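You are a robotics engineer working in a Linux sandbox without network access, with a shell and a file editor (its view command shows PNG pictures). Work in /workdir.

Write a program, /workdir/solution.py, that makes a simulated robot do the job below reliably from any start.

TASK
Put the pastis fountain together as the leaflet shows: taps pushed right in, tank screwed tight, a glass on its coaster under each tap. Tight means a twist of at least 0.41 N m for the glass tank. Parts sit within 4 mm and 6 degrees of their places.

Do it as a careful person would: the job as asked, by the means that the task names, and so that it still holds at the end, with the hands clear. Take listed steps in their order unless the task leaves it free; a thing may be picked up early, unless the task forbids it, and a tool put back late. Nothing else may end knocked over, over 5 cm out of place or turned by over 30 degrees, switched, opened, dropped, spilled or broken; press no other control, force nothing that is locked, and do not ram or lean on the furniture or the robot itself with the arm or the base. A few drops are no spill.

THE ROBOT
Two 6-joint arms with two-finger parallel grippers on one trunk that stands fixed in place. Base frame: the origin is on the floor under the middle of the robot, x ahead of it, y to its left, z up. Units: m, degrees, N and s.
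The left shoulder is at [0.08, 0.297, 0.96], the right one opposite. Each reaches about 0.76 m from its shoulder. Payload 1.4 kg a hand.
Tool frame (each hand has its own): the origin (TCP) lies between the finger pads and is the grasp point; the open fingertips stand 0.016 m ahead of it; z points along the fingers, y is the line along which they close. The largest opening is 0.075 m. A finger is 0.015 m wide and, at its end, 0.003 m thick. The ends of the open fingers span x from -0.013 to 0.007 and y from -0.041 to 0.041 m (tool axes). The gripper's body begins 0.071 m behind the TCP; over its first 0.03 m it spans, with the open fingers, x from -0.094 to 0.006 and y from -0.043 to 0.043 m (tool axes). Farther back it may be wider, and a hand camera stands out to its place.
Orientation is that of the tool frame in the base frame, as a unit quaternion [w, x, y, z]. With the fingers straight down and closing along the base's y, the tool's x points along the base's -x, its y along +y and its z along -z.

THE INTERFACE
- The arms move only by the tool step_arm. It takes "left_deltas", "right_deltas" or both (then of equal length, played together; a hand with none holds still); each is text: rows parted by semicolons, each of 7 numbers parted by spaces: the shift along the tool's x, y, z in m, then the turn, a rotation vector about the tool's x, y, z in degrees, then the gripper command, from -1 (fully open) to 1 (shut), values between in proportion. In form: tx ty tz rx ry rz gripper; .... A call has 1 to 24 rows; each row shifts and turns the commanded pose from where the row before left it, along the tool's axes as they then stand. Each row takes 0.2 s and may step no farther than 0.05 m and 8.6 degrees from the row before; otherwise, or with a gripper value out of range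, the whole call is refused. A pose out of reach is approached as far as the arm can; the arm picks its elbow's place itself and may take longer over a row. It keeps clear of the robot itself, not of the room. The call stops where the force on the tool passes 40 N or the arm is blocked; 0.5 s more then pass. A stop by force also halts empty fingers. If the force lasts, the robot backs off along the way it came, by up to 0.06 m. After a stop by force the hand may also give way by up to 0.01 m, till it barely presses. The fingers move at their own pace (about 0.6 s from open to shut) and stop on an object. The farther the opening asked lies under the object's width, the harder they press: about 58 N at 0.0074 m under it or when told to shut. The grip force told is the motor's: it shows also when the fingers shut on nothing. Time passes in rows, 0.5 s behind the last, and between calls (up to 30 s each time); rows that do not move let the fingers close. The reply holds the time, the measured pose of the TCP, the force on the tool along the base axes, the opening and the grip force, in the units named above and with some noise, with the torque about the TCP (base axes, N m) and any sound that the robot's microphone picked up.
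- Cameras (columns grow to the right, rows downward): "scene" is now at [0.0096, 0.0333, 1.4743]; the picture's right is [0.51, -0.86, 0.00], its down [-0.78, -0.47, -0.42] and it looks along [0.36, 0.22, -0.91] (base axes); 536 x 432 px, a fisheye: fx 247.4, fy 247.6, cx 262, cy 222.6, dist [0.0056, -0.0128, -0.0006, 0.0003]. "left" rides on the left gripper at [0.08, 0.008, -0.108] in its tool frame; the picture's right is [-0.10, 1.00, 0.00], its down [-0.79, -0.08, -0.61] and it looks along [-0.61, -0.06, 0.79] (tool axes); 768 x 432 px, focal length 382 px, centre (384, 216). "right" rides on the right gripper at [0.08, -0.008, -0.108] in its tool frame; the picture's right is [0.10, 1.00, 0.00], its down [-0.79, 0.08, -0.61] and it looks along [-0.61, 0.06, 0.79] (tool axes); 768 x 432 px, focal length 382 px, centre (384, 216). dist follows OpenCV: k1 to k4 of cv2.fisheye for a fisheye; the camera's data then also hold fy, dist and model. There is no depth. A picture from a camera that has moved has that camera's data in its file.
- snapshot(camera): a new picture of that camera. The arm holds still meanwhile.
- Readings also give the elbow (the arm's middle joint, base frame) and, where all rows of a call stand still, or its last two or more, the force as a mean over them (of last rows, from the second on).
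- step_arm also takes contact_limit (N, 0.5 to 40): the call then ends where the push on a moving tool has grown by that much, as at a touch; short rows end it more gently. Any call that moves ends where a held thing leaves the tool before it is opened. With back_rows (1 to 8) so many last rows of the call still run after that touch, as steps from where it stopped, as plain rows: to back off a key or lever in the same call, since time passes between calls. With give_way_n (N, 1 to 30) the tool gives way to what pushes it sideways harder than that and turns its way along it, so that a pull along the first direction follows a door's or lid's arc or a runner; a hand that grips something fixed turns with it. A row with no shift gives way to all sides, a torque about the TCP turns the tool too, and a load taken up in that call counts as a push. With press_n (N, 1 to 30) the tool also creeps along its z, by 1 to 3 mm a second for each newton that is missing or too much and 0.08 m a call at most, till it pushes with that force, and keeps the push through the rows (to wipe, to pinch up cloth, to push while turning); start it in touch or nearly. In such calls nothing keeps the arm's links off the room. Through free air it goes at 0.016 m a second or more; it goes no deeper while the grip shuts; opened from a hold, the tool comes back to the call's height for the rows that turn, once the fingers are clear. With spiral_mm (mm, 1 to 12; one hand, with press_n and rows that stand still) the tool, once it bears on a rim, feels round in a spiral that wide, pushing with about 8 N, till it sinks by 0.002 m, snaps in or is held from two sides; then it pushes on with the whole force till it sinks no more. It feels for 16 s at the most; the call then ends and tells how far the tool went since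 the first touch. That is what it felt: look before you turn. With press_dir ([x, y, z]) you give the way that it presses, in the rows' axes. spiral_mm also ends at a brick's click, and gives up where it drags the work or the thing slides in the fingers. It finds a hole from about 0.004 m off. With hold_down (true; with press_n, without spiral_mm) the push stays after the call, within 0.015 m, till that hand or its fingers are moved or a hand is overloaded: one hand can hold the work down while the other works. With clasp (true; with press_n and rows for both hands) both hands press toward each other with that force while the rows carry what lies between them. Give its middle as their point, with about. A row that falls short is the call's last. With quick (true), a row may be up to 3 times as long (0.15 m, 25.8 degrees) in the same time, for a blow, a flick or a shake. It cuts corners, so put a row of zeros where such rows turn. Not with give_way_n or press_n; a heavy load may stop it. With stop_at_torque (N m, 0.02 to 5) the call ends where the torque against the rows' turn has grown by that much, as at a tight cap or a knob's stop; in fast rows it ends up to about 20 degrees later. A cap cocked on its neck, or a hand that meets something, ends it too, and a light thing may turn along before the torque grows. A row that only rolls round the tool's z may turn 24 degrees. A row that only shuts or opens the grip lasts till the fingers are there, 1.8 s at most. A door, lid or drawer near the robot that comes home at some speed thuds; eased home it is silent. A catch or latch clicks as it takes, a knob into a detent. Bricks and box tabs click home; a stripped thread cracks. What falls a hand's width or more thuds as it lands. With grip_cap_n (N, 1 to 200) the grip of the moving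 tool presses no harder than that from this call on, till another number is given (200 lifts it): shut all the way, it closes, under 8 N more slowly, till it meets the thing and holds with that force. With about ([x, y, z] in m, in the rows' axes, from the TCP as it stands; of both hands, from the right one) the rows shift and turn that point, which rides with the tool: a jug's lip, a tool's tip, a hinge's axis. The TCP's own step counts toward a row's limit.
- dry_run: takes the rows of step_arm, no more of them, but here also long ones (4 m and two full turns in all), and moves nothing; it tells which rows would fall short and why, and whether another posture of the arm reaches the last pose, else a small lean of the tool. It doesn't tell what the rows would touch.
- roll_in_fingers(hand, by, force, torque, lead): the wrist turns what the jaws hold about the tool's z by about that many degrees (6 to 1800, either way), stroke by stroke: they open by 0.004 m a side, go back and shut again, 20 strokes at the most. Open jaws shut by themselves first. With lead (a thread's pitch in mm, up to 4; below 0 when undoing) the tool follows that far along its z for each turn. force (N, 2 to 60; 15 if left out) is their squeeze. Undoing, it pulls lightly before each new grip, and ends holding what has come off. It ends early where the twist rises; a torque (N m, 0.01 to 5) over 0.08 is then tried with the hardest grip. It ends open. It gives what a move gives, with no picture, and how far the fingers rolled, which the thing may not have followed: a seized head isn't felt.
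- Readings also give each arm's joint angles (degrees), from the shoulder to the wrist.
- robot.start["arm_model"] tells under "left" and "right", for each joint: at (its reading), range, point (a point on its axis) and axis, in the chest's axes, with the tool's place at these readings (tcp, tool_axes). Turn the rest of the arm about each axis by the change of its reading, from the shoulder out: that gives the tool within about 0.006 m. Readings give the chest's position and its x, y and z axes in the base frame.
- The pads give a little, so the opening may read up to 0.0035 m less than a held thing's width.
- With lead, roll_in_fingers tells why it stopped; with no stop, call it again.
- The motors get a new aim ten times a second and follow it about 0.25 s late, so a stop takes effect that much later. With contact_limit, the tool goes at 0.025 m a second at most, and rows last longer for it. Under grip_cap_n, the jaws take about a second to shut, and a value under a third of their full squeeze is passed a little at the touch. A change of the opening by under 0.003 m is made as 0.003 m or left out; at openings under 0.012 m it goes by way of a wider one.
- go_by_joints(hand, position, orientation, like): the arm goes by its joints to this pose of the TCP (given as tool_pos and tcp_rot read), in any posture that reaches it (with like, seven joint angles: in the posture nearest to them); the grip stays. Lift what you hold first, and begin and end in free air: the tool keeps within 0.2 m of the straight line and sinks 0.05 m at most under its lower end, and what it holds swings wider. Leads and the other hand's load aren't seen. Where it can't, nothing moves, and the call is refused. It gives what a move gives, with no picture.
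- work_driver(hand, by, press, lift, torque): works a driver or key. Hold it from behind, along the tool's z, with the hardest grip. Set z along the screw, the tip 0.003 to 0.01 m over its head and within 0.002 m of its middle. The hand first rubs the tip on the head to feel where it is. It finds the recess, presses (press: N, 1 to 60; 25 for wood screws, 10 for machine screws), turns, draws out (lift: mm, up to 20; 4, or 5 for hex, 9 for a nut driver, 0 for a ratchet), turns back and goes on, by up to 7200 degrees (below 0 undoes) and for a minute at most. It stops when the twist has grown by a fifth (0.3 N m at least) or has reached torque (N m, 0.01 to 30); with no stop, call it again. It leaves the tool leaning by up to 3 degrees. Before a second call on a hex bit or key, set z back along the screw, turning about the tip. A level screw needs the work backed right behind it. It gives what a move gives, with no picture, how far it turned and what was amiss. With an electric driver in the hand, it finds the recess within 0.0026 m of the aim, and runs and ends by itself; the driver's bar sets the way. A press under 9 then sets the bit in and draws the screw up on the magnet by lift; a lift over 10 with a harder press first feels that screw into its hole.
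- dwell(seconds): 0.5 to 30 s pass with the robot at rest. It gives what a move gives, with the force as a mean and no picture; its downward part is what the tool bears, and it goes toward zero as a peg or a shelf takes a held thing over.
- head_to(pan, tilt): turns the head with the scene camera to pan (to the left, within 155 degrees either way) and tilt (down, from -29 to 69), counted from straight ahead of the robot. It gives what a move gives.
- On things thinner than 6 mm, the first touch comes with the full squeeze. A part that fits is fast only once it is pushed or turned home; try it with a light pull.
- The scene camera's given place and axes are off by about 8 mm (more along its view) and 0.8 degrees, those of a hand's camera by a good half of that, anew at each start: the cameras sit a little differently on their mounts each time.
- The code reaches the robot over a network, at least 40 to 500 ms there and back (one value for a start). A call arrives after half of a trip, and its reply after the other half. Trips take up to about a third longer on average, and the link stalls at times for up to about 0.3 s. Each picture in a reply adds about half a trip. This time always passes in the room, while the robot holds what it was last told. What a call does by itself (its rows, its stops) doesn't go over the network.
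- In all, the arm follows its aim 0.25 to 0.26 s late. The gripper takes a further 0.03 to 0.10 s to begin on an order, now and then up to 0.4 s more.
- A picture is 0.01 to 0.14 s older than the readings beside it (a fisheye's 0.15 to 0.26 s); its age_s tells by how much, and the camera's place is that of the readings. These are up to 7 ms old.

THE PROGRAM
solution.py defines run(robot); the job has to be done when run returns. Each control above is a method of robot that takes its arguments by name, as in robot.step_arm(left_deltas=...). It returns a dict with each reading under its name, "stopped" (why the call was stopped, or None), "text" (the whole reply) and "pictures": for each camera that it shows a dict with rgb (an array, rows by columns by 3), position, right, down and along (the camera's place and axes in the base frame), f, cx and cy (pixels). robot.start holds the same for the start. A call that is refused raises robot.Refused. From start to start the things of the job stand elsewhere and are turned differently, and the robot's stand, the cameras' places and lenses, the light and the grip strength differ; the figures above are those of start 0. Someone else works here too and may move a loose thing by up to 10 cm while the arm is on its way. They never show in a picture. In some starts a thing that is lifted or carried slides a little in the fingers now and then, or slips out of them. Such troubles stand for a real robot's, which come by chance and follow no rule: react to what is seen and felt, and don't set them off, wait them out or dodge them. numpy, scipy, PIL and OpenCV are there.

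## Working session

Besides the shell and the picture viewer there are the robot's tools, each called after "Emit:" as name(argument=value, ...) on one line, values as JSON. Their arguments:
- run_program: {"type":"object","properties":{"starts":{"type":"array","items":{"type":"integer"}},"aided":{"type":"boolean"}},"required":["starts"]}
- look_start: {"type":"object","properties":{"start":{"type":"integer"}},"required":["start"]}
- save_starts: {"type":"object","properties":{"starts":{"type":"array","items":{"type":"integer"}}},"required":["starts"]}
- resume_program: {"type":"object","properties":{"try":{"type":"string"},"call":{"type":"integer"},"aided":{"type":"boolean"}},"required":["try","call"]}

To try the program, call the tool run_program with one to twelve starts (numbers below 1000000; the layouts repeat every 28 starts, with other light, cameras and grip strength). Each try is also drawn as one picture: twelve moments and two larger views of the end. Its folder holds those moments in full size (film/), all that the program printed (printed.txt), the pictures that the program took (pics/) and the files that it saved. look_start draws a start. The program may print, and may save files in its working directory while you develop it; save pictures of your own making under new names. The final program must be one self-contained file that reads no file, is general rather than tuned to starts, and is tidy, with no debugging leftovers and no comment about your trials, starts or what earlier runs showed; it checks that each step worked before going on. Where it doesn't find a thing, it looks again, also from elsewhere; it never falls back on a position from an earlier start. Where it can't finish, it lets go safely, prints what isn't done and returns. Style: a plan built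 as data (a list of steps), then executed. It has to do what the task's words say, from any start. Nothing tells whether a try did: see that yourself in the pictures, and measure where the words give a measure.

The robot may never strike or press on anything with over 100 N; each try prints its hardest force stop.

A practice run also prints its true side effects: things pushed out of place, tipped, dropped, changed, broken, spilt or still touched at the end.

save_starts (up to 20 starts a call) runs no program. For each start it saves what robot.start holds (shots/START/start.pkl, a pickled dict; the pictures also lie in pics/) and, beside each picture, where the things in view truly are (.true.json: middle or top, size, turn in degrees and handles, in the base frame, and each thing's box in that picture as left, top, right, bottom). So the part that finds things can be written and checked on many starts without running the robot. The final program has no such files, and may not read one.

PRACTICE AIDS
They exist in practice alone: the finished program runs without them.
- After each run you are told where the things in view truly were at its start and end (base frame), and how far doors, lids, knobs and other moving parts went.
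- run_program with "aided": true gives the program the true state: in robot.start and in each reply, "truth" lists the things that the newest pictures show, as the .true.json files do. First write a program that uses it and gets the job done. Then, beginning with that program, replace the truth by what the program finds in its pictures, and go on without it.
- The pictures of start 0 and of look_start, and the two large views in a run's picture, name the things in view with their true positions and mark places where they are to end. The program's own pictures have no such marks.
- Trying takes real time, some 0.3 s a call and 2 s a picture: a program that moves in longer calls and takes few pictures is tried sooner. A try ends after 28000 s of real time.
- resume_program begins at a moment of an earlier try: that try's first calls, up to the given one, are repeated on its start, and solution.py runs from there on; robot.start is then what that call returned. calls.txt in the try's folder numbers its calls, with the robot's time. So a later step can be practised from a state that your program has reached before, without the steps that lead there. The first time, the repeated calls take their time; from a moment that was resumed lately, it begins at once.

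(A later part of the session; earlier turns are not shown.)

```bash
cd /workdir && cat src/p3_shapes.py src/p4_parts.py
```

```text
# ---------------------------------------------------------------- solids, given in millimetres

SPACING = 0.0016  # between the points of an outline
CREASE = np.cos(np.radians(33))


def along_lines(starts, ends):
    """Evenly spaced points on straight lines, with their directions and the line that each lies on."""
    counts = np.maximum(np.round(np.linalg.norm(ends - starts, axis=1) / SPACING).astype(int), 1)
    line = np.repeat(np.arange(len(counts)), counts)
    share = (np.arange(len(line)) - (np.cumsum(counts) - counts)[line] + 0.5) / counts[line]
    return starts[line] + share[:, None] * (ends - starts)[line], unit(ends - starts)[line], line


class Lathe:
    """A solid of revolution. Its closed profile of (radius, height) corners runs outward first, then upward."""

    def __init__(self, profile, frame=np.eye(4), clear=False):
        self.frame, self.clear = frame, clear
        self.corners = np.array(profile, float) / 1000
        self.sides = np.roll(self.corners, -1, 0) - self.corners
        self.normals = unit(self.sides[:, ::-1] * [1, -1])
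        self.walls = ConvexHull(np.vstack([self.corners, self.corners * [-1, 1]])).equations
        counts = np.round(2 * np.pi * self.corners[:, 0] / SPACING).astype(int)
        self.ring = np.repeat(np.arange(len(counts)), counts)
        angles = np.concatenate([np.linspace(0, 2 * np.pi, count, endpoint=False) for count in counts])
        self.outward = np.c_[np.cos(angles), np.sin(angles), 0 * angles]

    @staticmethod
    def swept(flat, outward):
        return flat[:, :1] * outward + flat[:, 1:] * UP

    def outline(self, eye):
        """Points, directions and outward normals of the rims and silhouettes that face an eye."""
        points = self.swept(self.corners[self.ring], self.outward)
        before, after = (self.swept(self.normals[self.ring - back], self.outward) for back in (1, 0))
        facing = [((eye - points) * normal).sum(1) > 0 for normal in (before, after)]
        sharp = (before * after).sum(1) < CREASE
        shown = (facing[0] != facing[1]) | (sharp & (facing[0] | self.clear))
        found = [(points[shown], np.cross(UP, self.outward[shown]), unit(before + after)[shown])]
        with np.errstate(divide="ignore", invalid="ignore"):
            cosine = (self.corners[:, 0] - self.normals[:, 1] / self.normals[:, 0] * (eye[2] - self.corners[:, 1]))
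            cosine /= np.hypot(*eye[:2])
        for sign in (1, -1):
            own = np.flatnonzero((abs(cosine) < 1) & (self.corners[:, 0] + self.sides[:, 0] / 2 > 0))
            angles = np.arctan2(eye[1], eye[0]) + sign * np.arccos(cosine[own])
            outward = np.c_[np.cos(angles), np.sin(angles), 0 * angles]
            points, directions, line = along_lines(self.swept(self.corners[own], outward),
                                                   self.swept((self.corners + self.sides)[own], outward))
            found.append((points, directions, self.swept(self.normals[own], outward)[line]))
        return [np.vstack(column) for column in zip(*found)]

    def hides(self, points, eye):
        """Whether the solid lies between each point and the eye."""
        ray = eye - points
        (radius, height), (out, up) = self.corners.T[..., None], self.sides.T[..., None]
        up = np.where(abs(up) < 1e-6, 1e-6, up)
        start, growth = radius + out / up * (points[:, 2] - height), out / up * ray[:, 2]
        a = (ray[:, :2] ** 2).sum(1) - growth ** 2
        b = (ray[:, :2] * points[:, :2]).sum(1) - start * growth
        square = b ** 2 - a * ((points[:, :2] ** 2).sum(1) - start ** 2)
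        share = (-b + np.array([-1, 1])[:, None, None] * np.sqrt(np.maximum(square, 0))) / a
        level = (points[:, 2] + share * ray[:, 2] - height) / up
        return ((square > 0) & (share > 0) & (share < 1) & (level > 0) & (level < 1)).any((0, 1))

    def gap(self, points):
        """About how far points lie outside the solid, its hollows filled."""
        flat = np.stack([np.hypot(points[..., 0], points[..., 1]), points[..., 2]], -1)
        return (flat @ self.walls[:, :2].T + self.walls[:, 2]).max(-1)


class Hull:
    """A convex solid, from its corners."""

    def __init__(self, corners, frame=np.eye(4), clear=False):
        self.frame, self.clear = frame, clear
        self.corners = np.array(corners, float) / 1000
        hull = ConvexHull(self.corners)
        self.walls = np.unique(hull.equations.round(7), axis=0)
        face, corner = np.nonzero(hull.neighbors > np.arange(len(hull.simplices))[:, None])
        normals = np.stack([hull.equations[face, :3], hull.equations[hull.neighbors[face, corner], :3]], 1)
        ends = np.stack([hull.simplices[face, corner - 1], hull.simplices[face, corner - 2]], 1)
        bent = normals.prod(1).sum(1) < 0.99999
        self.points, self.directions, line = along_lines(*self.corners[ends[bent].T])
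        self.normals = normals[bent][line]

    def outline(self, eye):
        facing = ((eye - self.points)[:, None] * self.normals).sum(2) > 0
        shown = (facing[:, 0] != facing[:, 1]) | (facing[:, 0] & (self.normals.prod(1).sum(1) < CREASE))
        return self.points[shown], self.directions[shown], unit(self.normals[shown].sum(1))

    def hides(self, points, eye):
        near, far = (place @ self.walls[:, :3].T + self.walls[:, 3] for place in (points, eye))
        share = near / np.where(near == far, 1e-12, near - far)
        return np.where(near >= far, share, 0).max(1, initial=0) < np.where(near < far, share, 1).min(1, initial=1)

    def gap(self, points):
        return (points @ self.walls[:, :3].T + self.walls[:, 3]).max(-1)


def rod(radius, low, high, frame=np.eye(4)):
    return Lathe([(0, low), (radius, low), (radius, high), (0, high)], frame)


def box(xs, ys, zs, frame=np.eye(4)):
    return Hull(list(itertools.product(xs, ys, zs)), frame)


def outline(solids, eye):
    """Points and directions of the edges of solids that an eye sees."""
    found = []
    for solid in solids:
        points, directions, normals = solid.outline(carry(inverse(solid.frame), eye))
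        found.append((carry(solid.frame, points), directions @ solid.frame[:3, :3].T, normals @ solid.frame[:3, :3].T))
    points, directions, normals = (np.vstack(column) for column in zip(*found))
    shown = ~hidden(solids, points + 0.0003 * normals, eye)
    return points[shown], directions[shown]


def hidden(solids, points, eye):
    result = np.zeros(len(points), bool)
    for solid in solids:
        if not solid.clear:
            back = inverse(solid.frame)
            result |= solid.hides(carry(back, points), carry(back, eye))
    return result


def gap(solids, points):
    return np.min([solid.gap(carry(inverse(solid.frame), points)) for solid in solids], 0)


def moved(solids, frame):
    copies = [copy.copy(solid) for solid in solids]
    for solid in copies:
        solid.frame = frame @ solid.frame
    return copies


# ---------------------------------------------------------------- the shapes of the hand and the parts

# a finger's corners in the tool frame; y counts outward from half the opening
BLADE = [(6.5, -0.8, 12.2), (6.5, 2, 12.2), (-5.9, 0.1, 13.7), (-5.9, 2, 13.7), (8.6, 2.2, -56), (6, 14, -56),
         (-67.9, 3.4, -56), (-67.9, 9.4, -56), (-21.6, 0.3, -4), (-21.6, 3.3, -4)]
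WEDGE = [(7.4, 4.9, -11), (6.4, 2.4, -11), (-26, 3.9, -11), (7.7, 23.2, -56), (7.7, 4, -56), (-58, 14.5, -56),
         (-58, 6, -56)]


@functools.lru_cache(64)
def finger_solids(width):
    return [Hull(np.array(corners) * [1, side, 1] + [0, side * width * 500, 0])
            for corners in (BLADE, WEDGE) for side in (1, -1)]


@functools.lru_cache(64)
def hand_screens(hand, width):
    """Solids a little larger than what the hand hides from its camera."""
    half = width * 500
    grown = [Hull([np.add(corner, step) * [1, side, 1] + [0, side * half, 0] for corner in corners
                   for step in ((0.7, 0.7, 0.7), (-0.7, -0.7, 0.7))]) for corners in (BLADE, WEDGE) for side in (1, -1)]
    roots = [box((-90, 9), (side * (half + 1), side * (half + 26)), (-75, -55)) for side in (1, -1)]
    return grown + roots + [box((-90, 9), (SIDE[hand] * (half - 37), SIDE[hand] * (half + 26)), (-90, -62))]


@functools.lru_cache(64)
def hand_balls(width):
    """Balls (x, y, z, radius) in the tool frame that fill the fingers, the gripper and its camera."""
    chains = [((4.7, 1.5, 14.4), (-4.3, 1.5, 14.4), 1.6, 1.6, 3), ((4.7, 2, 8), (4.5, 3, -11), 2, 3, 4),
              ((-8.5, 2, 8), (-25, 3, -11), 2, 3, 5), ((3.5, 4.5, -18), (-2, 13, -53), 4.5, 11, 5),
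              ((-29, 4, -18), (-56, 11, -52), 4, 9, 6), ((-4, 2.5, -3), (-27, 12, -50), 2.5, 10, 6),
              ((-3, 14, -62), (-84, 14, -62), 12, 11, 6)]
    finger = np.vstack([np.linspace((*start, first), (*end, last), count) for start, end, first, last, count in chains])
    balls = [(finger + [0, width * 500, 0, 0]) * [1, side, 1, 1] for side in (1, -1)]
    balls.append([(x, y, -82, 18) for x in np.linspace(-79, -9, 4) for y in np.linspace(-29, 29, 4)])
    balls.append([(-44, 0, -115, 33), (-44, 0, -140, 33), (-44, 0, -166, 40), (-80, 0, -105, 18)])
    balls.append([(84, 0, -113, 24), (58, 0, -120, 12), (35, 0, -124, 12), (10, 0, -128, 12)])
    return np.vstack(balls) / 1000


def squares(*levels):
    """The corners of a square bar along z, from (height, half width) pairs."""
    return [(x * half, y * half, z) for z, half in levels for x in (1, -1) for y in (1, -1)]


TURN_STEP = 15  # degrees between the turns in which a round part is tried


class Kind:
    """A kind of part, with z up in its frame.

    clarity is the share of its outline that pictures usually show, period the turn about z after which it looks
    the same (0: any), and stand the solids of the holder that it comes on.
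    """

    def __init__(self, name, solids, mass=0.0, clarity=1.0, period=0, stand=()):
        self.name, self.solids, self.mass, self.clarity = name, solids, mass, clarity
        self.period, self.stand = period, list(stand)
        eyes = np.vstack([np.eye(3), -np.eye(3)]) + 0.3
        points = np.vstack([outline(solids, eye)[0] for eye in eyes])
        self.points = points[np.unique(np.floor(points / 0.007), axis=0, return_index=True)[1]]
        self.middle = (points.min(0) + points.max(0)) / 2
        self.radius = np.linalg.norm(points - self.middle, axis=1).max()
        self.turns = np.array([turn_z(angle) for angle in range(0, 360, period or TURN_STEP)])


ALONG_X = turn_y(90)
RING = [(32 + 1.1 * np.cos(angle), 18.5 + 1.1 * np.sin(angle)) for angle in np.radians(range(-30, 211, 30))]
FOOT = Kind("foot", [
    box((-100, 100), (-35, 35), (0, 3)), box((-117.2, 117.2), (-51.7, 51.7), (2.3, 17)),
    Lathe([(0, 18), (26.3, 18), (26.3, 21.5), (15.1, 28), (8, 39.7), (0, 39.7)]),
    Lathe([(0, 38.4), (7.7, 38.4), (12.9, 57.4), (8.9, 85), (6, 110.1), (0, 110.1)]),
    Lathe([(0, 109.1), (5.6, 109.1), (13, 117.9), (13, 122), (0, 122)]),
    Hull(squares((121, 6), (136.7, 6), (139, 4.5))), Lathe(RING, shift(-0.072)), Lathe(RING, shift(0.072))], 1.15, 0.6, 180)
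COASTER = Kind("coaster", [rod(24, 0, 1), Lathe([(0, 0.8), (29, 0.8), (29, 14), (26, 14), (24.2, 4), (0, 4)])], 0.03, 0.75)
GLASS = Kind("glass", [
    Lathe([(0, 0), (21, 0), (28, 74), (0, 74)], clear=True), Lathe([(26.9, 62), (27.1, 62), (27.4, 67), (27.2, 67)]),
    Lathe([(0, 9.8), (19.3, 9.8), (0, 9.9)], clear=True)], 0.1, 0.36)
BLOCK = Kind("block", [
    box((-27.8, 27.8), (-13.8, 13.8), (0, 24)),
    Lathe([(0, 23), (15.5, 23), (15.5, 27), (8.8, 27), (8.8, 37.5), (7.1, 40), (0, 40)]),
    *(box((27 * side, 27.82 * side), (-4.4, 4.4), (7.6, 16.4)) for side in (1, -1))], 0.28, 0.52, 180)
TAP = Kind("tap", [
    Hull(squares((-17, 2.8), (-15.4, 4.5), (0.5, 4.5)), ALONG_X),
    Lathe([(0, 0), (8, 0), (8, 3.2), (4.7, 3.2), (4.7, 37), (0, 37)], ALONG_X),
    Lathe([(0, -6), (7.8, -6), (8.5, 9.3), (2.9, 11.3), (2.9, 15), (0, 15)], shift(0.02)),
    Hull([(20 + x * (2.8 - cut[0]), y * (12.9 - cut[1]), 20.7 + z * (6.4 - cut[2])) for cut in 1.2 - 1.2 * np.eye(3)
          for x, y, z in itertools.product((1, -1), repeat=3)]),
    rod(3.5, 36, 43, ALONG_X), rod(3.5, -16.4, -0.5, shift(0.044))], 0.04, 0.48, 360,
    [box((-15.7, -2), (4.9, 8.8), (-22, 3.5)), box((-15.7, -2), (-8.8, -4.9), (-22, 3.5)),
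     box((30.2, 35), (-8.5, 8.5), (-22, -4.9))])
SEAL = Kind("seal", [Lathe([(10.1, 0), (18.3, 0), (18.3, 5), (10.1, 5)])], 0.005, 0.68, 0,
            [Lathe([(0, -10), (14, -10), (14, 0), (8, 0), (8, 6), (0, 6)])])
TANK = Kind("tank", [
    Lathe([(0, 0), (17, 0), (17, 12), (20.3, 15), (0, 15)]),
    Lathe([(0, 11), (18, 11), (31.5, 20), (40.2, 30), (45.7, 42), (46.8, 52), (43.7, 63), (34.8, 74), (28.4, 85), (0, 85)],
          clear=True),
    Lathe([(26.2, 85), (28.4, 85), (28.4, 100), (26.2, 100)])], 0.3, 0.57)
SIEVE = Kind("sieve", [Lathe([(0, 0), (22, 0), (24.7, 4.5), (24.7, 29), (28.5, 29), (28.5, 43), (26.5, 43), (25, 40.5),
                              (25, 32), (21.5, 32), (21.5, 3), (0, 3)])], 0.05, 0.62)
LID = Kind("lid", [
    Lathe([(0, 0), (23.4, 0), (23.4, 6.5), (29.5, 6.5), (29.5, 9.5), (15, 17), (3, 21), (0, 21)]),
    Lathe([(0, 20), (3, 20), (3, 26.7), (8.3, 26.7), (8.3, 37.7), (3.9, 42), (0, 42)])], 0.04, 0.62)
BOARD = box((-165, 165), (-440, 440), (-12, 0))
STANDS = [(SEAL, shift(-0.115, 0.36, 0.01)), (TAP, shift(-0.115, -0.27, 0.022) @ turn_z(-90)),
          (TAP, shift(-0.035, -0.27, 0.022) @ turn_z(-90))]  # where the board holds parts
FITTINGS = [(Kind("holder", kind.stand), place) for kind, place in STANDS] + [(Kind("stud", [rod(8, 0, 12)]), shift(-0.01, 0.31))]


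class Grip:
    """A way to hold a part. The jaws close along the part's y axis turned by a heading, round a point on its x axis.

    Lengths are in mm: floor is how low on the part the fingertips go, depth where on the pads the part's upright
    axis crosses them. force is the squeeze in N.
    """

    def __init__(self, width, floor, depth, force, heading=0, x=0, leans=(0, 10, 20, 30, 38, 45, 52), penalty=0.0):
        self.width, self.force, self.leans, self.penalty = width / 1000, force, np.array(leans), penalty
        self.opening = min(self.width + 0.02, FULL_OPENING)
        self.pad = shift(z=depth / 1000)
        heights = floor + (16 - depth) * np.cos(np.radians(leans)) + 5.5 * abs(np.sin(np.radians(leans)))
        self.tools = np.array([shift(x / 1000, 0, height / 1000) @ pointing(heading, lean) @ inverse(self.pad)
                               for height, lean in zip(heights, leans)])


GRIPS = {
    FOOT: [Grip(12, 124.5, 9, 200, heading) for heading in (0, 90)],
    COASTER: [Grip(58, 5, 11, 20)],
    GLASS: [Grip(55, 52, 3, 18)],
    BLOCK: [Grip(56, 6, 7, 40, 90), Grip(28, 6, 7, 40, 0, -19, penalty=1.5)],
    TAP: [Grip(width, floor, 10, 200, heading, 20, range(-20, 53, 8), penalty)
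          for width, floor, headings, penalty in ((5.6, 13, (90, -90), 0), (25.8, 14, (0, 180), 0.5)) for heading in headings],
    SEAL: [Grip(37, -1.5, 13, 4), Grip(37, 1.2, 14, 4, penalty=2)],
    TANK: [Grip(57, 87, 10, 30)],
    SIEVE: [Grip(57, 31.5, 10, 20)],
    LID: [Grip(16.6, 26, 9, 25)],
}
```

```bash
cd /workdir && cat src/p7_room.py src/p8_holds.py
```

```text
# ---------------------------------------------------------------- what stands where, and ways between it

def arm_balls(arm, postures, width, load=None):
    """Centres (by posture) and radii of balls that fill the hand, the forearm and a load (kind, hold)."""
    points, _, tools = arm.chain.links(postures)
    balls = hand_balls(round(width, 3))
    if load:
        balls = np.vstack([balls, np.insert(carry(load[1], load[0].points), 3, 0, axis=1)])
    centres = balls[:, :3] @ tools[:, :3, :3].transpose(0, 2, 1) + tools[:, None, :3, 3]
    shares = np.linspace(0, 1, 7)[:, None]
    forearm = points[:, None, 2] * (1 - shares) + points[:, None, 3] * shares
    return np.concatenate([centres, forearm, points[:, 4:5]], 1), np.r_[balls[:, 3], np.full(8, 0.045)]


class Room:
    """The things on the table, for planning the arms' ways."""

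    def __init__(self, arms):
        self.arms, self.things, self.board = arms, [], None

    def copy(self):
        """A room of its own, to try things out in."""
        room = copy.copy(self)
        room.things = [copy.copy(thing) for thing in self.things]
        return room

    def all_of(self, kind):
        return [thing for thing in self.things if thing.kind is kind]

    def clearance(self, arm, postures, width, load=None, skip=None, beside=None):
        """The least gap (up to 3 cm) between an arm and its surroundings, by posture; the tips' gap counts threefold.

        skip is a thing to leave out; beside lists the postures of the other arm, if not the one that it stands in.
        """
        postures = np.atleast_2d(postures)
        result = np.full(len(postures), -1.0)
        usable = leeway(postures) > -3
        if not usable.any():
            return result
        centres, radii = arm_balls(arm, postures[usable], width, load)
        local = carry(inverse(self.board), centres)
        gaps = np.minimum(BOARD.gap(local), local[..., 2] + 0.012)
        gaps = np.minimum(gaps, np.maximum(0.21 - local[..., 0] + 0.25 * local[..., 2], local[..., 2] - 0.27))
        gaps[:, :-8] = np.minimum(gaps[:, :-8], centres[:, :-8, 0] - 0.17)
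        gaps = np.minimum(gaps - radii, 0.03)
        radii = np.broadcast_to(radii, gaps.shape)
        for thing in self.things:
            if thing.hold is None and thing is not skip:
                reach = np.linalg.norm(centres - carry(thing.place, thing.kind.middle), axis=2) - radii
                near = reach < thing.kind.radius + 0.03
                if near.any():
                    gaps[near] = np.minimum(gaps[near], gap(thing.solids, centres[near]) - radii[near])
        other = self.arms[OTHER[arm.hand]]
        for posture in [other.joints] if beside is None else beside:
            places, sizes = arm_balls(other, posture[None], other.width)
            near = np.linalg.norm(centres - places[0, :-8].mean(0), axis=2) < 0.35
            apart = np.linalg.norm(centres[near][:, None] - places[0], axis=2) - sizes
            gaps[near] = np.minimum(gaps[near], apart.min(1) - radii[near])
        tips = np.flatnonzero(hand_balls(round(width, 3))[:, 2] > -0.01)
        gaps[:, tips] *= 3
        result[usable] = gaps.min(1)
        return result

    def way(self, arm, ends, width, load=None):
        """Postures from one of two end postures to the other, clear of everything."""
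        room = np.minimum(self.clearance(arm, ends, width, load) - 0.002, 0.012)
        random, tools = np.random.default_rng(0), arm.chain.tool(ends)
        routes = [ends]
        for index in range(400):
            height = random.uniform(0.01, min(0.04 + index / 500, 0.3))
            aside = random.normal(size=2) * min(index / 2000, 0.08)
            turn = nudge(np.r_[0, 0, 0, random.normal(size=3) * min(index / 10, 15)])
            shares = [(0.5,), (0.1, 0.9), (0, 0.7), (0.3, 1)][index % 4]
            vias = [shift(*aside, max(height + tools[:, 2, 3].min() - own[2, 3], 0)) @ own @ turn
                    for own in (blend(*tools, share) for share in shares)]
            bent = ends[0] + np.outer(shares, ends[1] - ends[0]) + random.normal(size=(len(shares), 6)) * (5 + index / 30)
            routes += [np.vstack([ends[:1], own, ends[1:]]) for own in (arm.chain.solve(np.array(vias)), bent)]
        routes = [route for route in routes if leeway(route[1:-1]).min(initial=9) > 2]
        for route in sorted(routes, key=lambda own: strides(arm, own).sum() + (swing_of(arm, own, load[1]) if load else 0)):
            postures = spread_over(arm, route, np.linspace(0, 1, int(strides(arm, route).sum() * 4) + 3))
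            travelled = np.linspace(0, strides(arm, route).sum(), len(postures)) * 0.003
            needed = np.minimum(np.minimum(room[0] + travelled, room[1] + travelled[::-1]), 0.012)
            if all((self.clearance(arm, postures[part], width, load) >= needed[part]).all()
                   for part in (slice(3, None, 6), slice(None))):
                return spread_over(arm, route, eased(int(strides(arm, route).sum() + 2.5)))
        raise Trouble(f"there is no clear way for the {arm.hand} arm")


def strides(arm, route):
    """The length of each leg of a route, in rows of a brisk move."""
    shifts = np.linalg.norm(np.diff(arm.chain.tool(route)[:, :3, 3], axis=0), axis=1)
    return np.maximum(shifts / 0.028, np.linalg.norm(np.diff(route, axis=0), axis=1) / 7.5) + 1e-6


def swing_of(arm, route, hold):
    """A cost for how far a route lifts a load over the lower of its ends, and how far it tips it."""
    places = arm.chain.tool(route) @ hold
    return 60 * (places[:, 2, 3].max() - places[[0, -1], 2, 3].min()) + np.degrees(np.arccos(places[:, 2, 2].min().clip(-1, 1))) / 8


def spread_over(arm, route, shares):
    marks = np.r_[0, np.cumsum(strides(arm, route))]
    return np.array([np.interp(shares * marks[-1], marks, column) for column in route.T]).T


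# ---------------------------------------------------------------- choosing holds, and a place for the foot

STAND_OFF = 0.04  # how far back along the fingers a hand stops before it takes a thing
LIFT = 0.03
FOOT_ROOM = 0.01  # the least gap around the foot where it is stood
MOVE_COST, OVERHANG_COST = 2.5, 300  # in units of strain: of moving a thing, and of each metre over the board's edge


class Step:
    """A step of the leaflet: a part goes on a seat, which is given in the frame of an earlier step's part.

    The part enters against the direction out, over a depth, and is pressed home with a force in N. It may end up to
    proud out of the seat, and up to slack aside. Where the part hides its base, a landmark step's part shows the way.
    A screwed part ends lower by the length of its thread, and its hand has to be free to sweep some degrees.
    """

    def __init__(self, name, action, kind, base=None, seat=np.eye(4), depth=0.0, force=2.0, out=UP, proud=0.0035,
                 slack=0.005, landmark=None, thread=0.0, sweep=0):
        self.name, self.action, self.kind, self.base, self.seat = name, action, kind, base, seat
        self.depth, self.force, self.out, self.proud, self.slack = depth, force, np.array(out, float), proud, slack
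        self.marks, self.thread, self.sweep = [landmark, base] if landmark else [base], thread, sweep
        self.hover = depth + thread + 0.02
        self.on_foot = base.on_foot @ seat if base else seat

    @property
    def nose(self):
        """The middle of the part's leading end."""
        return self.out * (self.kind.points @ self.out).min()


ON_BOARD = Step("anything on the board", None, None)


def strain(arm, tools, way_out, room=None, opening=FULL_OPENING, skip=None, beside=()):
    """How awkward it is to stand at tool poses, to back off along the fingers and to leave by a way out.

    Given a room, nearness to the things in it counts as well.
    """
    postures = arm.chain.solve(np.array([tools, tools @ shift(z=-STAND_OFF), displaced(tools, way_out)]))
    free = leeway(postures).min(0)
    costs = 8 / np.maximum(free, 1) + ((postures[0, ..., 4] - 90) / 50) ** 2 + (postures[0, ..., 5] / 110) ** 2
    costs += (np.maximum(60 - postures[0, ..., 2], 0) / 20) ** 2
    costs[free < 3] = np.inf
    usable = np.isfinite(costs)
    if room and usable.any():
        gaps = room.clearance(arm, postures[:, usable].reshape(-1, 6), opening, None, skip, beside).reshape(3, -1).min(0)
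        costs[usable] += np.where(gaps > 0.002, 0.008 / np.maximum(gaps, 0.002), np.inf)
    return costs


def over_sweep(costs, sweep, axis):
    """For each turn of a round part, the worst of its cost and the costs of a clockwise sweep from there."""
    return np.max([np.roll(costs, count, axis) for count in range(sweep // TURN_STEP + 1)], 0)


class Hold:
    """A way for an arm to take a thing; tool is given in the thing's frame."""

    def __init__(self, arm, thing, grip, tool):
        self.arm, self.thing, self.grip, self.tool = arm, thing, grip, tool


def hold_table(room, thing, step, seats, wary, cap=np.inf):
    """Holds on a thing, with the cost of each for taking it to each of the seats; if wary, with the room around them.

    Picking the thing up counts with a cap at the most.
    """
    holds, table = [], []
    ways_out = (seats[:, :3, :3] @ step.out * step.hover)[:, None, None]
    for arm, grip in itertools.product(room.arms.values(), GRIPS[thing.kind]):
        tools = thing.kind.turns[:, None] @ grip.tools
        taking = np.minimum(strain(arm, thing.place @ tools, LIFT * UP, room, grip.opening), cap)
        usable = np.isfinite(taking.min(0))
        if usable.any():
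            putting = strain(arm, seats[:, None, None] @ tools[:, usable], ways_out, wary and room, grip.opening, thing)
            own = (taking.min(0) + grip.penalty + ((grip.leans - 25) / 25) ** 2)[usable]
            table.append(own + over_sweep(putting, step.sweep, 1).min(1))
            holds += [Hold(arm, thing, grip, tools[np.argmin(taking[:, lean]), lean]) for lean in np.flatnonzero(usable)]
    return holds, np.hstack(table) if table else np.zeros((len(seats), 0))


def hold_costs(*arguments):
    return hold_table(*arguments)[1].min(1, initial=np.inf)


def best_hold(room, thing, step, seat):
    """The easiest hold for taking a thing to a seat."""
    holds, table = hold_table(room, thing, step, seat[None], True)
    if not np.isfinite(table).any():
        raise Trouble(f"no hand can bring the {thing.kind.name} to its place")
    return holds[np.argmin(table[0])]


def hold_in_place(room, thing, step):
    """The easiest hold on a part that only has to be driven home where it sits."""
    choices = []
    for arm, grip in itertools.product(room.arms.values(), GRIPS[thing.kind]):
        tools = thing.kind.turns[:, None] @ grip.tools
        costs = over_sweep(strain(arm, thing.place @ tools, 0, room, grip.opening), step.sweep, 0) + grip.penalty
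        choices.append((costs.min(), Hold(arm, thing, grip, tools.reshape(-1, 4, 4)[costs.argmin()])))
    cost, hold = min(choices, key=lambda own: own[0])
    if not np.isfinite(cost):
        raise Trouble(f"no hand can get at the {thing.kind.name}")
    return hold


def best_turn(room, arm, load, opening, step, seat):
    """The turn on its seat in which a load (kind, hold) is easiest to put there."""
    kind, hold = load
    costs = strain(arm, seat @ kind.turns @ inverse(hold), seat[:3, :3] @ step.out * step.hover, room, opening)
    costs = over_sweep(costs, step.sweep, 0)
    if not np.isfinite(costs.min()):
        raise Trouble(f"the {kind.name} cannot be put in its place as it is held")
    return kind.turns[np.argmin(costs)]


def sharing_costs(room, things, steps, seats):
    """For each way to share things out among steps, and each of the steps' seats: the cost of all these steps."""
    costs = {(thing, step): hold_costs(room, thing, step, seats[step], False, np.inf if thing.kind is TAP else 2 * MOVE_COST)
             for thing in things for step in steps}
    orders = list(itertools.permutations(things))
    return orders, np.array([sum(costs[pair] for pair in zip(order, steps)) for order in orders])


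def best_part(room, things, steps, foot):
    """Of like things, the one for the first of their steps that leaves the least trouble in all."""
    if len(things) == 1:
        return things[0]
    orders, costs = sharing_costs(room, things, steps, {step: (foot @ step.on_foot)[None] for step in steps})
    return orders[np.argmin(costs)][0]


def gaps_between(kind, places, other):
    """The gap, seen from above, between another thing and a kind at each of many places on the board."""
    radii = np.hypot(*kind.points[:, :2].T)
    points = kind.points[radii > 0.5 * radii.max()][::2, :2] @ places[:, :2, :2].transpose(0, 2, 1) + places[:, None, :2, 3]
    walls = ConvexHull(carry(other.place, other.kind.points)[:, :2]).equations
    inside = np.einsum("nji,nj->ni", places[:, :3, :3], (other.middle - places[:, :3, 3]) * [1, 1, 0]) + 0.008 * UP
    return np.minimum((points @ walls[:, :2].T + walls[:, 2]).max(2).min(1), gap(kind.solids, inside))


def spare_places(room, thing, reserved=()):
    """Places on the board where a thing would stand free, and how crowded and far away each of them is."""
    height = -thing.kind.points[:, 2].min()
    spots = grid((-0.13, 0.11), (-0.39, 0.4), 0.02)
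    places = room.board @ np.array([shift(*spot, height) @ turn_z(yaw_of(thing.place)) for spot in spots])
    gaps = np.min([gaps_between(thing.kind, places, other) for other in [*room.things, *reserved] if other is not thing], 0)
    free = (gaps > 0.012) & (overhang(room, thing.kind, places) == 0)
    if not free.any():
        raise Trouble(f"there is no free spot for the {thing.kind.name}")
    return places[free], 0.08 / gaps[free] + 5 * np.linalg.norm(places[free, :3, 3] - thing.middle, axis=1)


def spare_place(room, thing, reserved=(), onward=()):
    """The cost of moving a thing to a free place on the board, and that place.

    onward lists the thing as it is to be later; the cost of bringing it there is included.
    """
    places, costs = spare_places(room, thing, reserved)
    for wary in (False, True):
        total = costs / 2 + hold_costs(room, thing, ON_BOARD, places, wary) / 2
        total += sum(hold_costs(room, later, ON_BOARD, places, wary) for later in onward)
        best = np.argsort(total)[:16]
        places, costs = places[best], costs[best]
    return MOVE_COST + total.min(), places[0]


def stopover(room, thing, step, seat):
    """The cost of bringing a thing to a seat, and a place where to change hands on the way if that helps, else None."""
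    choices = [(hold_costs(room, thing, step, seat[None], True)[0], None)]
    if choices[0][0] > 2 * MOVE_COST + 1 and thing.kind is not TAP:
        choices.append(spare_place(room, thing, onward=[Thing(thing.kind, seat @ shift(*step.out * (step.hover - LIFT)))]))
    return min(choices, key=lambda own: own[0])


def foot_costs(room, places, steps):
    """How awkward the work of some steps is, for each of many places of the foot."""
    costs = np.zeros(len(places))
    for kind in sorted(dict.fromkeys(step.kind for step in steps), key=lambda own: own is not TAP):
        own, usable = [step for step in steps if step.kind is kind], np.isfinite(costs)
        if usable.any():
            seats = {step: places[usable] @ step.on_foot for step in own}
            costs[usable] += sharing_costs(room, room.all_of(kind), own, seats)[1].min(0)
    return costs


def overhang(room, kind, places):
    """How far a kind would stand out over the board's edge at each of many places."""
    points = (inverse(room.board) @ places)[:, :2] @ np.insert(kind.points, 3, 1, axis=1).T
    return np.maximum(abs(points).max(2) - BOARD_HALF, 0).max(1)


def rehearse_moves(room, place):
    """Moves the parts that are in its way, then the foot, to a place; returns the cost and the moves (thing, place)."""
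    foot, cost, moves = room.all_of(FOOT)[0], 0.0, []
    for thing in room.things:
        if thing is not foot and gaps_between(FOOT, place[None], thing)[0] < FOOT_ROOM:
            own, thing.place = spare_place(room, thing, [Thing(FOOT, place)])
            cost += own
            moves.append((thing, thing.place))
    cost += MOVE_COST + hold_costs(room, foot, ON_BOARD, place[None], True)[0] / 2
    hold = best_hold(room, foot, ON_BOARD, place)
    load, foot.hold = (FOOT, inverse(hold.tool)), inverse(hold.tool)
    turn = best_turn(room, hold.arm, load, hold.grip.opening, ON_BOARD, place)
    ends = hold.arm.chain.solve(shift(z=LIFT) @ np.array([foot.place, place @ turn]) @ hold.tool)
    cost += swing_of(hold.arm, room.way(hold.arm, ends, hold.grip.width, load), foot.hold)
    foot.place, foot.hold = place, None
    return cost, moves + [(foot, place)]


def rehearse(room, steps, place=None):
    """The cost of all steps, each part in the way of the next, and the moves that first bring the foot to a place."""
    trial, fitted = room.copy(), []
    foot = trial.all_of(FOOT)[0]
    try:
        cost, moves = (0.0, []) if place is None else rehearse_moves(trial, place)
        for index, step in enumerate(steps):
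            things = [thing for thing in trial.all_of(step.kind) if thing not in fitted]
            thing = best_part(trial, things, [own for own in steps[index:] if own.kind is step.kind], foot.place)
            cost += stopover(trial, thing, step, foot.place @ step.on_foot)[0]
            if not np.isfinite(cost):
                break
            thing.place, thing.on_stand = foot.place @ step.on_foot, False
            fitted.append(thing)
    except Trouble:
        return np.inf, []
    cost += OVERHANG_COST * overhang(room, FOOT, foot.place[None])[0]
    return cost, [(room.things[trial.things.index(thing)], spot) for thing, spot in moves]


def arrangement(room, steps):
    """The moves (thing, place), if any, after which the foot stands where the hands can do the steps best."""
    foot = room.all_of(FOOT)[0]
    spots = grid((-0.1, 0.06), (-0.18, 0.19), 0.015)
    places = room.board @ np.array([shift(*spot) @ turn_z(yaw) for spot in spots for yaw in range(-90, 90, 10)])
    costs = OVERHANG_COST * overhang(room, FOOT, places)
    for thing in room.things:
        if thing is not foot:
            gaps = gaps_between(FOOT, places, thing)
            price = MOVE_COST + 2 if thing.kind.mass and not thing.on_stand else np.inf
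            costs += np.where(gaps < FOOT_ROOM, price, 0.01 / np.maximum(gaps, FOOT_ROOM))
    places, costs = places[costs < 3.5 * MOVE_COST], costs[costs < 3.5 * MOVE_COST]
    costs += foot_costs(room, places, steps)
    places, costs = places[np.isfinite(costs)], costs[np.isfinite(costs)]
    costs += MOVE_COST + hold_costs(room, foot, ON_BOARD, places, False) / 2
    trials = [rehearse(room, steps)]
    while len(trials) < 40 and costs.min(initial=np.inf) < min(cost for cost, _ in trials) - 0.4 * len(trials):
        place = places[np.argmin(costs)]
        trials.append(rehearse(room, steps, place))
        costs[np.linalg.norm((places - place)[:, :2] @ [0.1, 0, 0, 1], axis=1) < 0.025] = np.inf
    cost, moves = min(trials, key=lambda own: own[0])
    if not np.isfinite(cost):
        raise Trouble("there is no place for the foot where the hands can do every step")
    return moves
```

```bash
cd /workdir && cat dev/fake.py dev/live.py dev/env.py dev/lg.py
```

```text
"""Kinematic dry run of the planner on the 28 layouts."""
from plan28 import *
t0=time.time()
class FakeRig(Rig):
    def __init__(s,start): s.arms={h:Arm(h,start) for h in HANDS};s.rows=0
    def send(s,arm,aims,**o): s.rows+=len(aims)
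    def put(s,arm,q):
        arm.joints=np.array(q);arm.aim=arm.told.tool(arm.joints)
        if arm.load: arm.load.place=arm.tool@arm.load.hold
    def follow(s,arm,postures,push=None):
        if leeway(np.array(postures)).min()<0: s.notes.append('LIMIT')
        s.rows+=len(postures);s.put(arm,postures[-1])
        if arm.load and len(postures)>6 and push is None: s.top=max(s.top,(arm.chain.tool(np.array(postures))@arm.load.hold)[:,2,3].max())
    def settle(s,arm,goal,*a,**k): s.put(arm,arm.chain.solve(goal))
    def press(s,*a,**k): pass
    def fingers(s,arm,opening,force=200): arm.opening=opening;arm.width=opening or s.want
    def picture(s,arm): return arm.view
class Fake(Job):
    def __init__(s,n,jitter=0):
        st=pickle.load(open(f'/workdir/shots/{n%28}/start.pkl','rb'));s.rig=FakeRig(st);s.plan=leaflet();s.room=Room(s.rig.arms);s.parts={};s.done=[];s.out=[];s.rig.notes=[];s.rig.top=0
        for h,a in s.rig.arms.items(): s.rig.put(a,a.chain.solve(mirrored(h,*PARKED)));a.view=View(a,st['pictures'][h])
        L,B=layout(n%28);s.room.board=B;s.room.things=[Thing(k,p,bool(k.stand)) for k,p in L]+[Thing(k,B@p) for k,p in FITTINGS]
        for k,p in ((BLOCK,shift(-.1,.27)),(SIEVE,shift(0,-.39)),(LID,shift(-.12,-.39)),(TANK,shift(.0,.4)),(SEAL,shift(-.115,.36,.01))):
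            if not any(t.kind is k for t in s.room.things): s.room.things.append(Thing(k,B@p,bool(k.stand)))
        if sum(t.kind is GLASS for t in s.room.things)<2: s.room.things.append(Thing(GLASS,B@shift(0.0,.21)))
        for t in s.room.things:
            if t.kind.mass and not t.on_stand: t.place[2,3]=.742
        s.first=[(t.kind,t.place) for t in s.room.things]
    def survey(s,*a): pass
    def recover(s,t): raise t
    def refit(s,*a,**k): pass
    def shove(s,*a,**k): pass
    def refit_load(s,*a,**k): pass
    def check(s,step,v): s.parts[step].place=s.seat(step)
    def take(s,hold,w):
        s.rig.want=hold.grip.width;s.out.append('%s%s%d'%(hold.thing.kind.name[:2],hold.arm.hand[0].upper(),hold.grip.leans[np.argmin([abs(t[2,2]-hold.tool[2,2])+abs(t[2,0]-hold.tool[2,0]) for t in hold.grip.tools])])+('' if hold.grip is GRIPS[hold.thing.kind][0] else "/%d"%GRIPS[hold.thing.kind].index(hold.grip)));super().take(hold,w)
    def tighten(s,arm,step,grip): t=arm.unload();t.place=s.seat(step)
    def perform(s,step):
        s.step=step;step.action(s,step);s.done.append(step)
        if step.kind is FOOT: p=s.parts[step].place;s.out.append('(%.2f %.2f %d top%.0f oh%.0f %.0fs)'%(p[0,3],p[1,3],yaw_of(p),(s.rig.top-.742)*1000*(s.rig.top>0),1000*overhang(s.room,FOOT,p[None])[0],time.time()-t0))
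if __name__=='__main__':
    for n in eval(sys.argv[1]):
        j=Fake(n);t0=time.time()
        try: j.run();r=''
        except Trouble as e: r='FAIL %s: %s'%(j.step.name,e)
        print(n,'%.0fs'%(time.time()-t0),j.rig.rows,' '.join(j.out),set(j.rig.notes) or '',r,flush=True)
"""Runs src on the robot with logging, overlays and checkpoints."""
from x1 import *
import cv2,contextlib
_src=open('/workdir/dev/env.py').read();exec(_src[_src.index('def truth'):])
S=types.SimpleNamespace(r=None,log=None,job=None,t0=time.time(),true={},busy=False)
def log(*a): print(S.r.n if S.r else '',*a,file=S.log,flush=True)
def fmt(x,n=1): return '['+' '.join('%.*f'%(n,v) for v in x)+']'
def wrapm(cls,name):
    def deco(f):
        old=getattr(cls,name);setattr(cls,name,lambda s,*a,**k:f(old,s,*a,**k))
    return deco
_refine=sol.refine
def refine_(solids,guess,views,spread,reach=8,pivot=None,screens=(),*a,**k):
    f=_refine(solids,guess,views,spread,reach,pivot,screens,*a,**k);S.fit=f
    if S.busy and not(S.busy.startswith('held') and reach>20 and f.support<=S.last+.04):
        S.last=f.support
        p=(guess if pivot is None else pivot)[:3,3];D=f.place@inverse(guess)
        log('  ',S.busy,'%.2f n%d'%(f.support,f.points),fmt((carry(D,p)-p)*1000),fmt(spin_of(D)),'sd',fmt(np.sqrt(np.diag(f.covariance))*[1e3,1e3,1e3,1,1,1]))
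        try: os.makedirs('fit',exist_ok=True);cv2.imwrite('fit/%03d_%s.jpg'%(S.r.n,S.busy.replace(' ','_')),draw(views[-1],solids,f.place,size=330,screens=screens))
        except Exception as e: log('draw',e)
    return f
sol.refine=refine_
@wrapm(Job,'refit')
def _(old,s,t,*a,**k):
    S.busy='refit '+t[-1].kind.name
    try: return old(s,t,*a,**k)
    finally: S.busy=False
@wrapm(Job,'refit_load')
def _(old,s,arm,*a,**k):
    S.busy='held '+arm.load.kind.name
    try: return old(s,arm,*a,**k)
    finally: S.busy=False
@wrapm(Job,'offset')
def _(old,s,step):
    o=old(s,step)
    if o[1]<.03: log('   offset out %.1f aside %.1f turn %.1f'%(o[0]*1000,o[1]*1000,o[2]),true_offset(s,step))
    return o
def true_of(t):
    T=[x for x in S.r.truth or [] if NAMES.get(x['name']) is t.kind]
    if T:
        x=min(T,key=lambda x:np.linalg.norm(x['centre']-t.middle))
        if np.linalg.norm(x['centre']-t.middle)<.03: return x
def true_offset(s,step):
    a,b=true_of(s.parts[step]),true_of(s.parts[step.base])
    if not(a and b): return ''
    P=s.parts[step.base].place;P=turn_z(b['yaw']+180*round((yaw_of(P)-b['yaw'])/180))
    want=carry(P@step.seat,step.kind.middle)-carry(P,step.base.kind.middle)
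    return 'true '+fmt((np.array(a['centre'])-b['centre']-want)*1000)+' tilt %s/%s'%(a['tilt'],b['tilt'])
@wrapm(Rig,'call')
def _(old,s,name,**k):
    r=old(s,name,**k)
    if r.get('stopped') or r.get('sound'): log('  !!',r.get('stopped'),r.get('sound'))
    if name=='snapshot':
        for x in r.get('truth') or []:
            if x['name'] in NAMES:
                L=S.true.setdefault(x['name'],[]);c=np.array(x['centre'])
                if not any(np.linalg.norm(c-o)<.008 for o in L):
                    L.append(c)
                    if S.job.room.board is not None and not any(t.kind is NAMES[x['name']] and np.linalg.norm(t.middle-c)<.012 for t in S.job.room.things) and x['name']!='yellow parts board': log('  ?? truth',x['name'],x['centre'],x['yaw'],x['tilt'])
    return r
@wrapm(Rig,'fingers')
def _(old,s,arm,opening,*a):
    old(s,arm,opening,*a)
    if opening==0 and not getattr(S,'quiet',0): log('   shut w %.1f %.0fN'%(arm.width*1000,s.reply[arm.hand+'_finger_force']))
@wrapm(Rig,'settle')
def _(old,s,arm,goal,free,point=(0,0,0),**k):
    n=S.r.n;old(s,arm,goal,free,point,**k);log('   settle %d'%(S.r.n-n),fmt((carry(arm.tool,point)-carry(goal,point))*1000),fmt(spin_of(arm.tool@inverse(goal))))
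@wrapm(Arm,'twist')
def _(old,s,*a):
    t=old(s,*a);S.tw.append(-t);return t
@wrapm(Job,'tighten')
def _(old,s,*a):
    S.tw=[];S.quiet=1
    try: return old(s,*a)
    finally: S.quiet=0;log('   twist',len(S.tw),' '.join('%.0f'%(100*t) for t in S.tw))
@wrapm(Job,'take')
def _(old,s,h,w):
    log('  take',h.thing.kind.name,h.arm.hand,'grip',GRIPS[h.thing.kind].index(h.grip),'lean %.0f'%(180-tilt_of(h.tool)),fmt(h.thing.middle,3),'tilt %.0f'%tilt_of(h.thing.place));return old(s,h,w)
@wrapm(Insertion,'stray')
def _(old,s):
    v=old(s)
    if S.r.log[-1][0]!='snapshot': log('   stray',fmt(v*1000))
    return v
@wrapm(Insertion,'approach')
def _(old,s):
    n=S.r.n;o=old(s);log('  approach',(S.r.n-n)//2,'RIM' if o is None else fmt(o*1000));return o
@wrapm(Job,'check')
def _(old,s,step,v):
    log('  check',v.arm.hand);return old(s,step,v)
@wrapm(Job,'survey')
def _(old,s,*a):
    if S.resumed: S.resumed=False;return
    try: old(s,*a)
    except Trouble as e: log('TROUBLE in survey',e);S.troubles.append(str(e));raise
    log('surveyed',' | '.join('%s %s'%(t.kind.name,'%.0f'%(1000*min(np.linalg.norm(c-t.middle) for n,L in S.true.items() if NAMES[n] is t.kind for c in L)) if S.true else fmt(t.middle,3)) for t in s.room.things if t.kind.mass));ck(s,'survey')
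_cal=sol.calibrate
def calibrate_(views,*a):
    try: return _cal(views,*a)
    finally:
        if os.environ.get('KEEP',S.keep): dump((views,S.true,None),'survey.pkl')
sol.calibrate=calibrate_;S.keep=False
def ck(s,name):
    with contextlib.redirect_stdout(S.log): checkpoint(S.r,(s.rig,s.room,{k.name:v for k,v in s.parts.items()},[k.name for k in s.done],S.true),name)
@wrapm(Job,'perform')
def _(old,s,step):
    log('STEP',step.name,'clock %.0f real %.0f'%(S.r.last.get('clock',0),time.time()-S.t0))
    try: old(s,step)
    except (Trouble,ValueError) as e: log('TROUBLE',repr(e),'>'.join([f.name for f in traceback.extract_tb(e.__traceback__) if f.name!='_' and f.name!='<lambda>'][1:]));S.troubles.append('%s: %s'%(step.name,e));raise
    if step not in s.done: return
    if step.kind is FOOT: p=s.parts[step].place;log('  foot at',fmt(p[:2,3],3),'%.0f'%yaw_of(p))
    ck(s,step.name)
    if step.name==S.until: raise SystemExit
@wrapm(Job,'find')
def _(old,s,t):
    log('  find',t.kind.name,fmt(t.middle,3));S.busy='find '+t.kind.name
    try: old(s,t)
    except Trouble as e: log('TROUBLE in find',repr(e));raise
    finally: S.busy=False
    log('  found',fmt(t.middle,3),'tilt %.0f'%tilt_of(t.place),(true_of(t) or {}).get('centre'))
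def go(robot,until=None,keep=False,hook=None):
    S.r=r=Logged(robot);S.log=open('log.txt','w');S.troubles=[];S.until=until;S.keep=keep
    st=restore(r)
    if st: r.start=pickle.load(open('/workdir/shots/0/start.pkl','rb'))
    S.job=job=Job(r,leaflet())
    S.resumed=bool(st)
    if st:
        job.rig,job.room,parts,done,S.true=st;job.parts={k:parts[k.name] for k in job.plan if k.name in parts};job.done=[k for k in job.plan if k.name in done]
    try:
        if hook: hook(job)
        else: job.run()
    except SystemExit: pass
    except Exception: traceback.print_exc(file=S.log);print(traceback.format_exc()[-300:])
    finally: print('done:',[k.name for k in job.done][-1:],S.troubles,'calls',r.n,'real %.0f cpu %.0f mem %.0f'%(time.time()-S.t0,time.process_time(),__import__('resource').getrusage(0).ru_maxrss/1e3));r.save();S.log.flush()
import sys,glob,pickle,os,time;sys.path.insert(0,'/workdir/dev')
for _f in sorted(glob.glob('/workdir/src/p*.py')): exec(compile(open(_f).read(),_f,'exec'))
if 'View' not in globals(): exec(open('/workdir/dev/tmpview.py').read())
np.set_printoptions(precision=2,suppress=True,linewidth=170)
from plot import panel,sheet
def load(run):
    L=pickle.load(open(f'/workdir/runs/{run}/log.pkl','rb'));arms={h:Arm(h,L[0][2]) for h in HANDS};V=[];tr=None
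    for i,(n,k,r) in enumerate(L):
        if 'left_joint angles' in r:
            for a in arms.values(): a.read(r)
        for h,p in r['pictures'].items():
            if h in HANDS and i:
                v=View(arms[h],p);v.index=i;v.truth=r.get('truth');v.other=(arms[OTHER[h]].joints.copy(),arms[OTHER[h]].width);v.given=given_camera(p);V.append(v)
    return L,arms,V
def recam(V):
    for v in V: v.camera=v.arm.chain.tool(v.joints)@v.arm.mount
def grid(im,x0,y0,w,h,s,step=20):
    o=cv2.resize(im[y0:y0+h,x0:x0+w],None,fx=s,fy=s,interpolation=cv2.INTER_CUBIC)
    for x in range(-(-x0//step)*step,x0+w,step):
        X=int((x-x0+.5)*s);cv2.line(o,(X,0),(X,6),(0,255,255));cv2.putText(o,str(x),(X-10,18),0,.35,(0,255,255))
        for y in range(-(-y0//step)*step,y0+h,step): cv2.circle(o,(X,int((y-y0+.5)*s)),1,(0,255,255),-1)
    for y in range(-(-y0//step)*step,y0+h,step): cv2.putText(o,str(y),(0,int((y-y0+.5)*s)+4),0,.35,(0,255,255))
    return o
def loadcal(run,cal=None):
    L,arms,V=load(run)
    for h,c in pickle.load(open(f'/workdir/runs/{cal or run}/cal.pkl','rb')).items(): arms[h].chain.offsets,arms[h].chain.base,arms[h].mount=c[:3]
    recam(V);return L,arms,V

import json
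def truth(s):
    T={}
    for f in glob.glob(f'/workdir/shots/{s%28}/pics/*.true.json'):
        for t in json.load(open(f))['things']: T[(t['name'],tuple(t['centre']))]=t
    return list(T.values())
def savecal(run,arms,V):
    pickle.dump({h:(a.chain.offsets,a.chain.base,a.mount) for h,a in arms.items()},open(f'/workdir/runs/{run}/cal.pkl','wb'))
    pickle.dump({v.index:v.camera for v in V},open(f'/workdir/runs/{run}/cams.pkl','wb'))
def usecams(run,V):
    C=pickle.load(open(f'/workdir/runs/{run}/cams.pkl','rb'))
    for v in V: v.camera=C.get(v.index,v.camera)
def tile(ims,W=1500,out='a'):
    rows=[[]]
    for i in ims:
        if rows[-1] and sum(j.shape[1] for j in rows[-1])+i.shape[1]>W: rows.append([])
        rows[-1].append(i)
    o_=[]
    for r in rows:
        h=max(i.shape[0] for i in r);o=np.hstack([cv2.copyMakeBorder(i,0,h-i.shape[0],0,0,0) for i in r]);o_.append(cv2.copyMakeBorder(o,0,0,0,max(0,W-o.shape[1]),0)[:,:W])
    cv2.imwrite(f'/workdir/dev/{out}.png',np.vstack(o_))
def draw(v,solids,place,s=4,pad=14,screens=(),bare=False,plain=False,size=None,col=(0,255,0),more=()):
    P,D=outline(solids,carry(inverse(place),v.eye));P=carry(place,P)
    P=P[v.frames(v.project(P)) if bare else v.sees(P,screens)]
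    if len(P)<3: return np.zeros((20,20,3),np.uint8)
    p=v.project(P);lo=np.maximum(p.min(0)-pad,0).astype(int);hi=np.minimum(p.max(0)+pad,[768,432]).astype(int)
    if size: s=size/(hi-lo).max()
    im=cv2.resize(v.rgb[lo[1]:hi[1],lo[0]:hi[0],::-1],None,fx=s,fy=s,interpolation=cv2.INTER_CUBIC);im=(255*(im/255.)**.8).astype(np.uint8)
    if not plain:
        for q in (p-lo+.5)*s-.5: cv2.circle(im,tuple((q*16).astype(int).tolist()),16 if s>2.5 else 8,col,-1,cv2.LINE_AA,4)
        for so,pl in more:
            P=carry(pl,outline(so,carry(inverse(pl),v.eye))[0]);P=P[v.sees(P,moved(solids,place))]
            for q in (v.project(P)-lo+.5)*s-.5: cv2.circle(im,tuple((q*16).astype(int).tolist()),8,(255,0,255),-1,cv2.LINE_AA,4)
    im=im[::-1,::-1].copy();cv2.putText(im,str(getattr(v,'index','')),(3,12),0,.4,(0,255,255));return im
"""Compact log: lg.py RUN [from to]"""
import sys,re,glob
def show(path,a,b):
    L=open(path).read().split('\n');n=0;out=[];chk=0;last=''
    for l in L:
        m=re.match(r'(\d+) +(.*)',l)
        if not m:
            if l and not l.startswith('CHECK') and a is None and ('File' in l or not l.startswith(' ')) and 'live.py' not in l: out.append('\n'+l.replace('/workdir/src/','')[:150])
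            continue
        k,t=int(m[1]),m[2]
        if a is None:
            if re.match('STEP',t): out.append(' | %d %s:'%(k,t[5:t.index(' clock')].replace('first ','1').replace('second ','2').replace('tap block','block')))
            elif t.startswith('take'): w=t.split();out.append(' %s%s%s/%s'%(w[1][:2],w[2][0].upper(),w[6],w[4])+(' tilt'+w[-1] if int(w[-1])>4 else ''))
            elif t.startswith('twist'): out.append(' twist %s ..%s'%(t.split()[1],' '.join(t.split()[-6:])))
            elif t.startswith('approach'): w=t.split();out.append(' a%s%s'%(w[1],'X' if w[2]=='RIM' else ''))
            elif t.startswith('foot at'): out.append(t[7:])
            elif t.startswith('surveyed'): out.append('%d survey max err %s'%(k,max(int(x.split()[-1]) for x in t.split('|')) if '[' not in t else '?'))
            elif re.match(r'TROUBLE|!!|\?\?|find \w+ \[|found|NOTE',t): out.append('\n   %d %s\n'%(k,t[:150]))
            elif t.startswith('check'): chk=1
            elif t.startswith('offset') and chk:
                w=t.split();last=' =%.1f/%.1f'%(float(w[2]),float(w[4]))+(' (%s)'%' '.join('%.0f'%float(x.strip('[]')) for x in w[8:11]).replace('-0','0') if len(w)>8 else '')
                if out[-1].startswith(' ='): out.pop()
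                out.append(last)
            if re.match('STEP|TROUBLE',t): chk=0
        elif a<=k<=b:
            t=re.sub(r' sd \[.*','',t).replace('-0.0 ','0 ').replace('refit ','').replace('offset ','')
            if t!=last: out.append(('\n%d '%k if k!=n else ' | ')+t)
            n=k;last=t
    print(''.join(out).replace('\n\n','\n'))
a,b=(int(sys.argv[2]),int(sys.argv[3])) if len(sys.argv)>3 else (None,None)
for p in sorted(glob.glob(f'/workdir/runs/{sys.argv[1]}{"" if "_" in sys.argv[1] else "_*"}/log.txt')):
    if '_' not in sys.argv[1]: print('==',p.split('/')[3][4:],end=' ')
    show(p,a,b)
```

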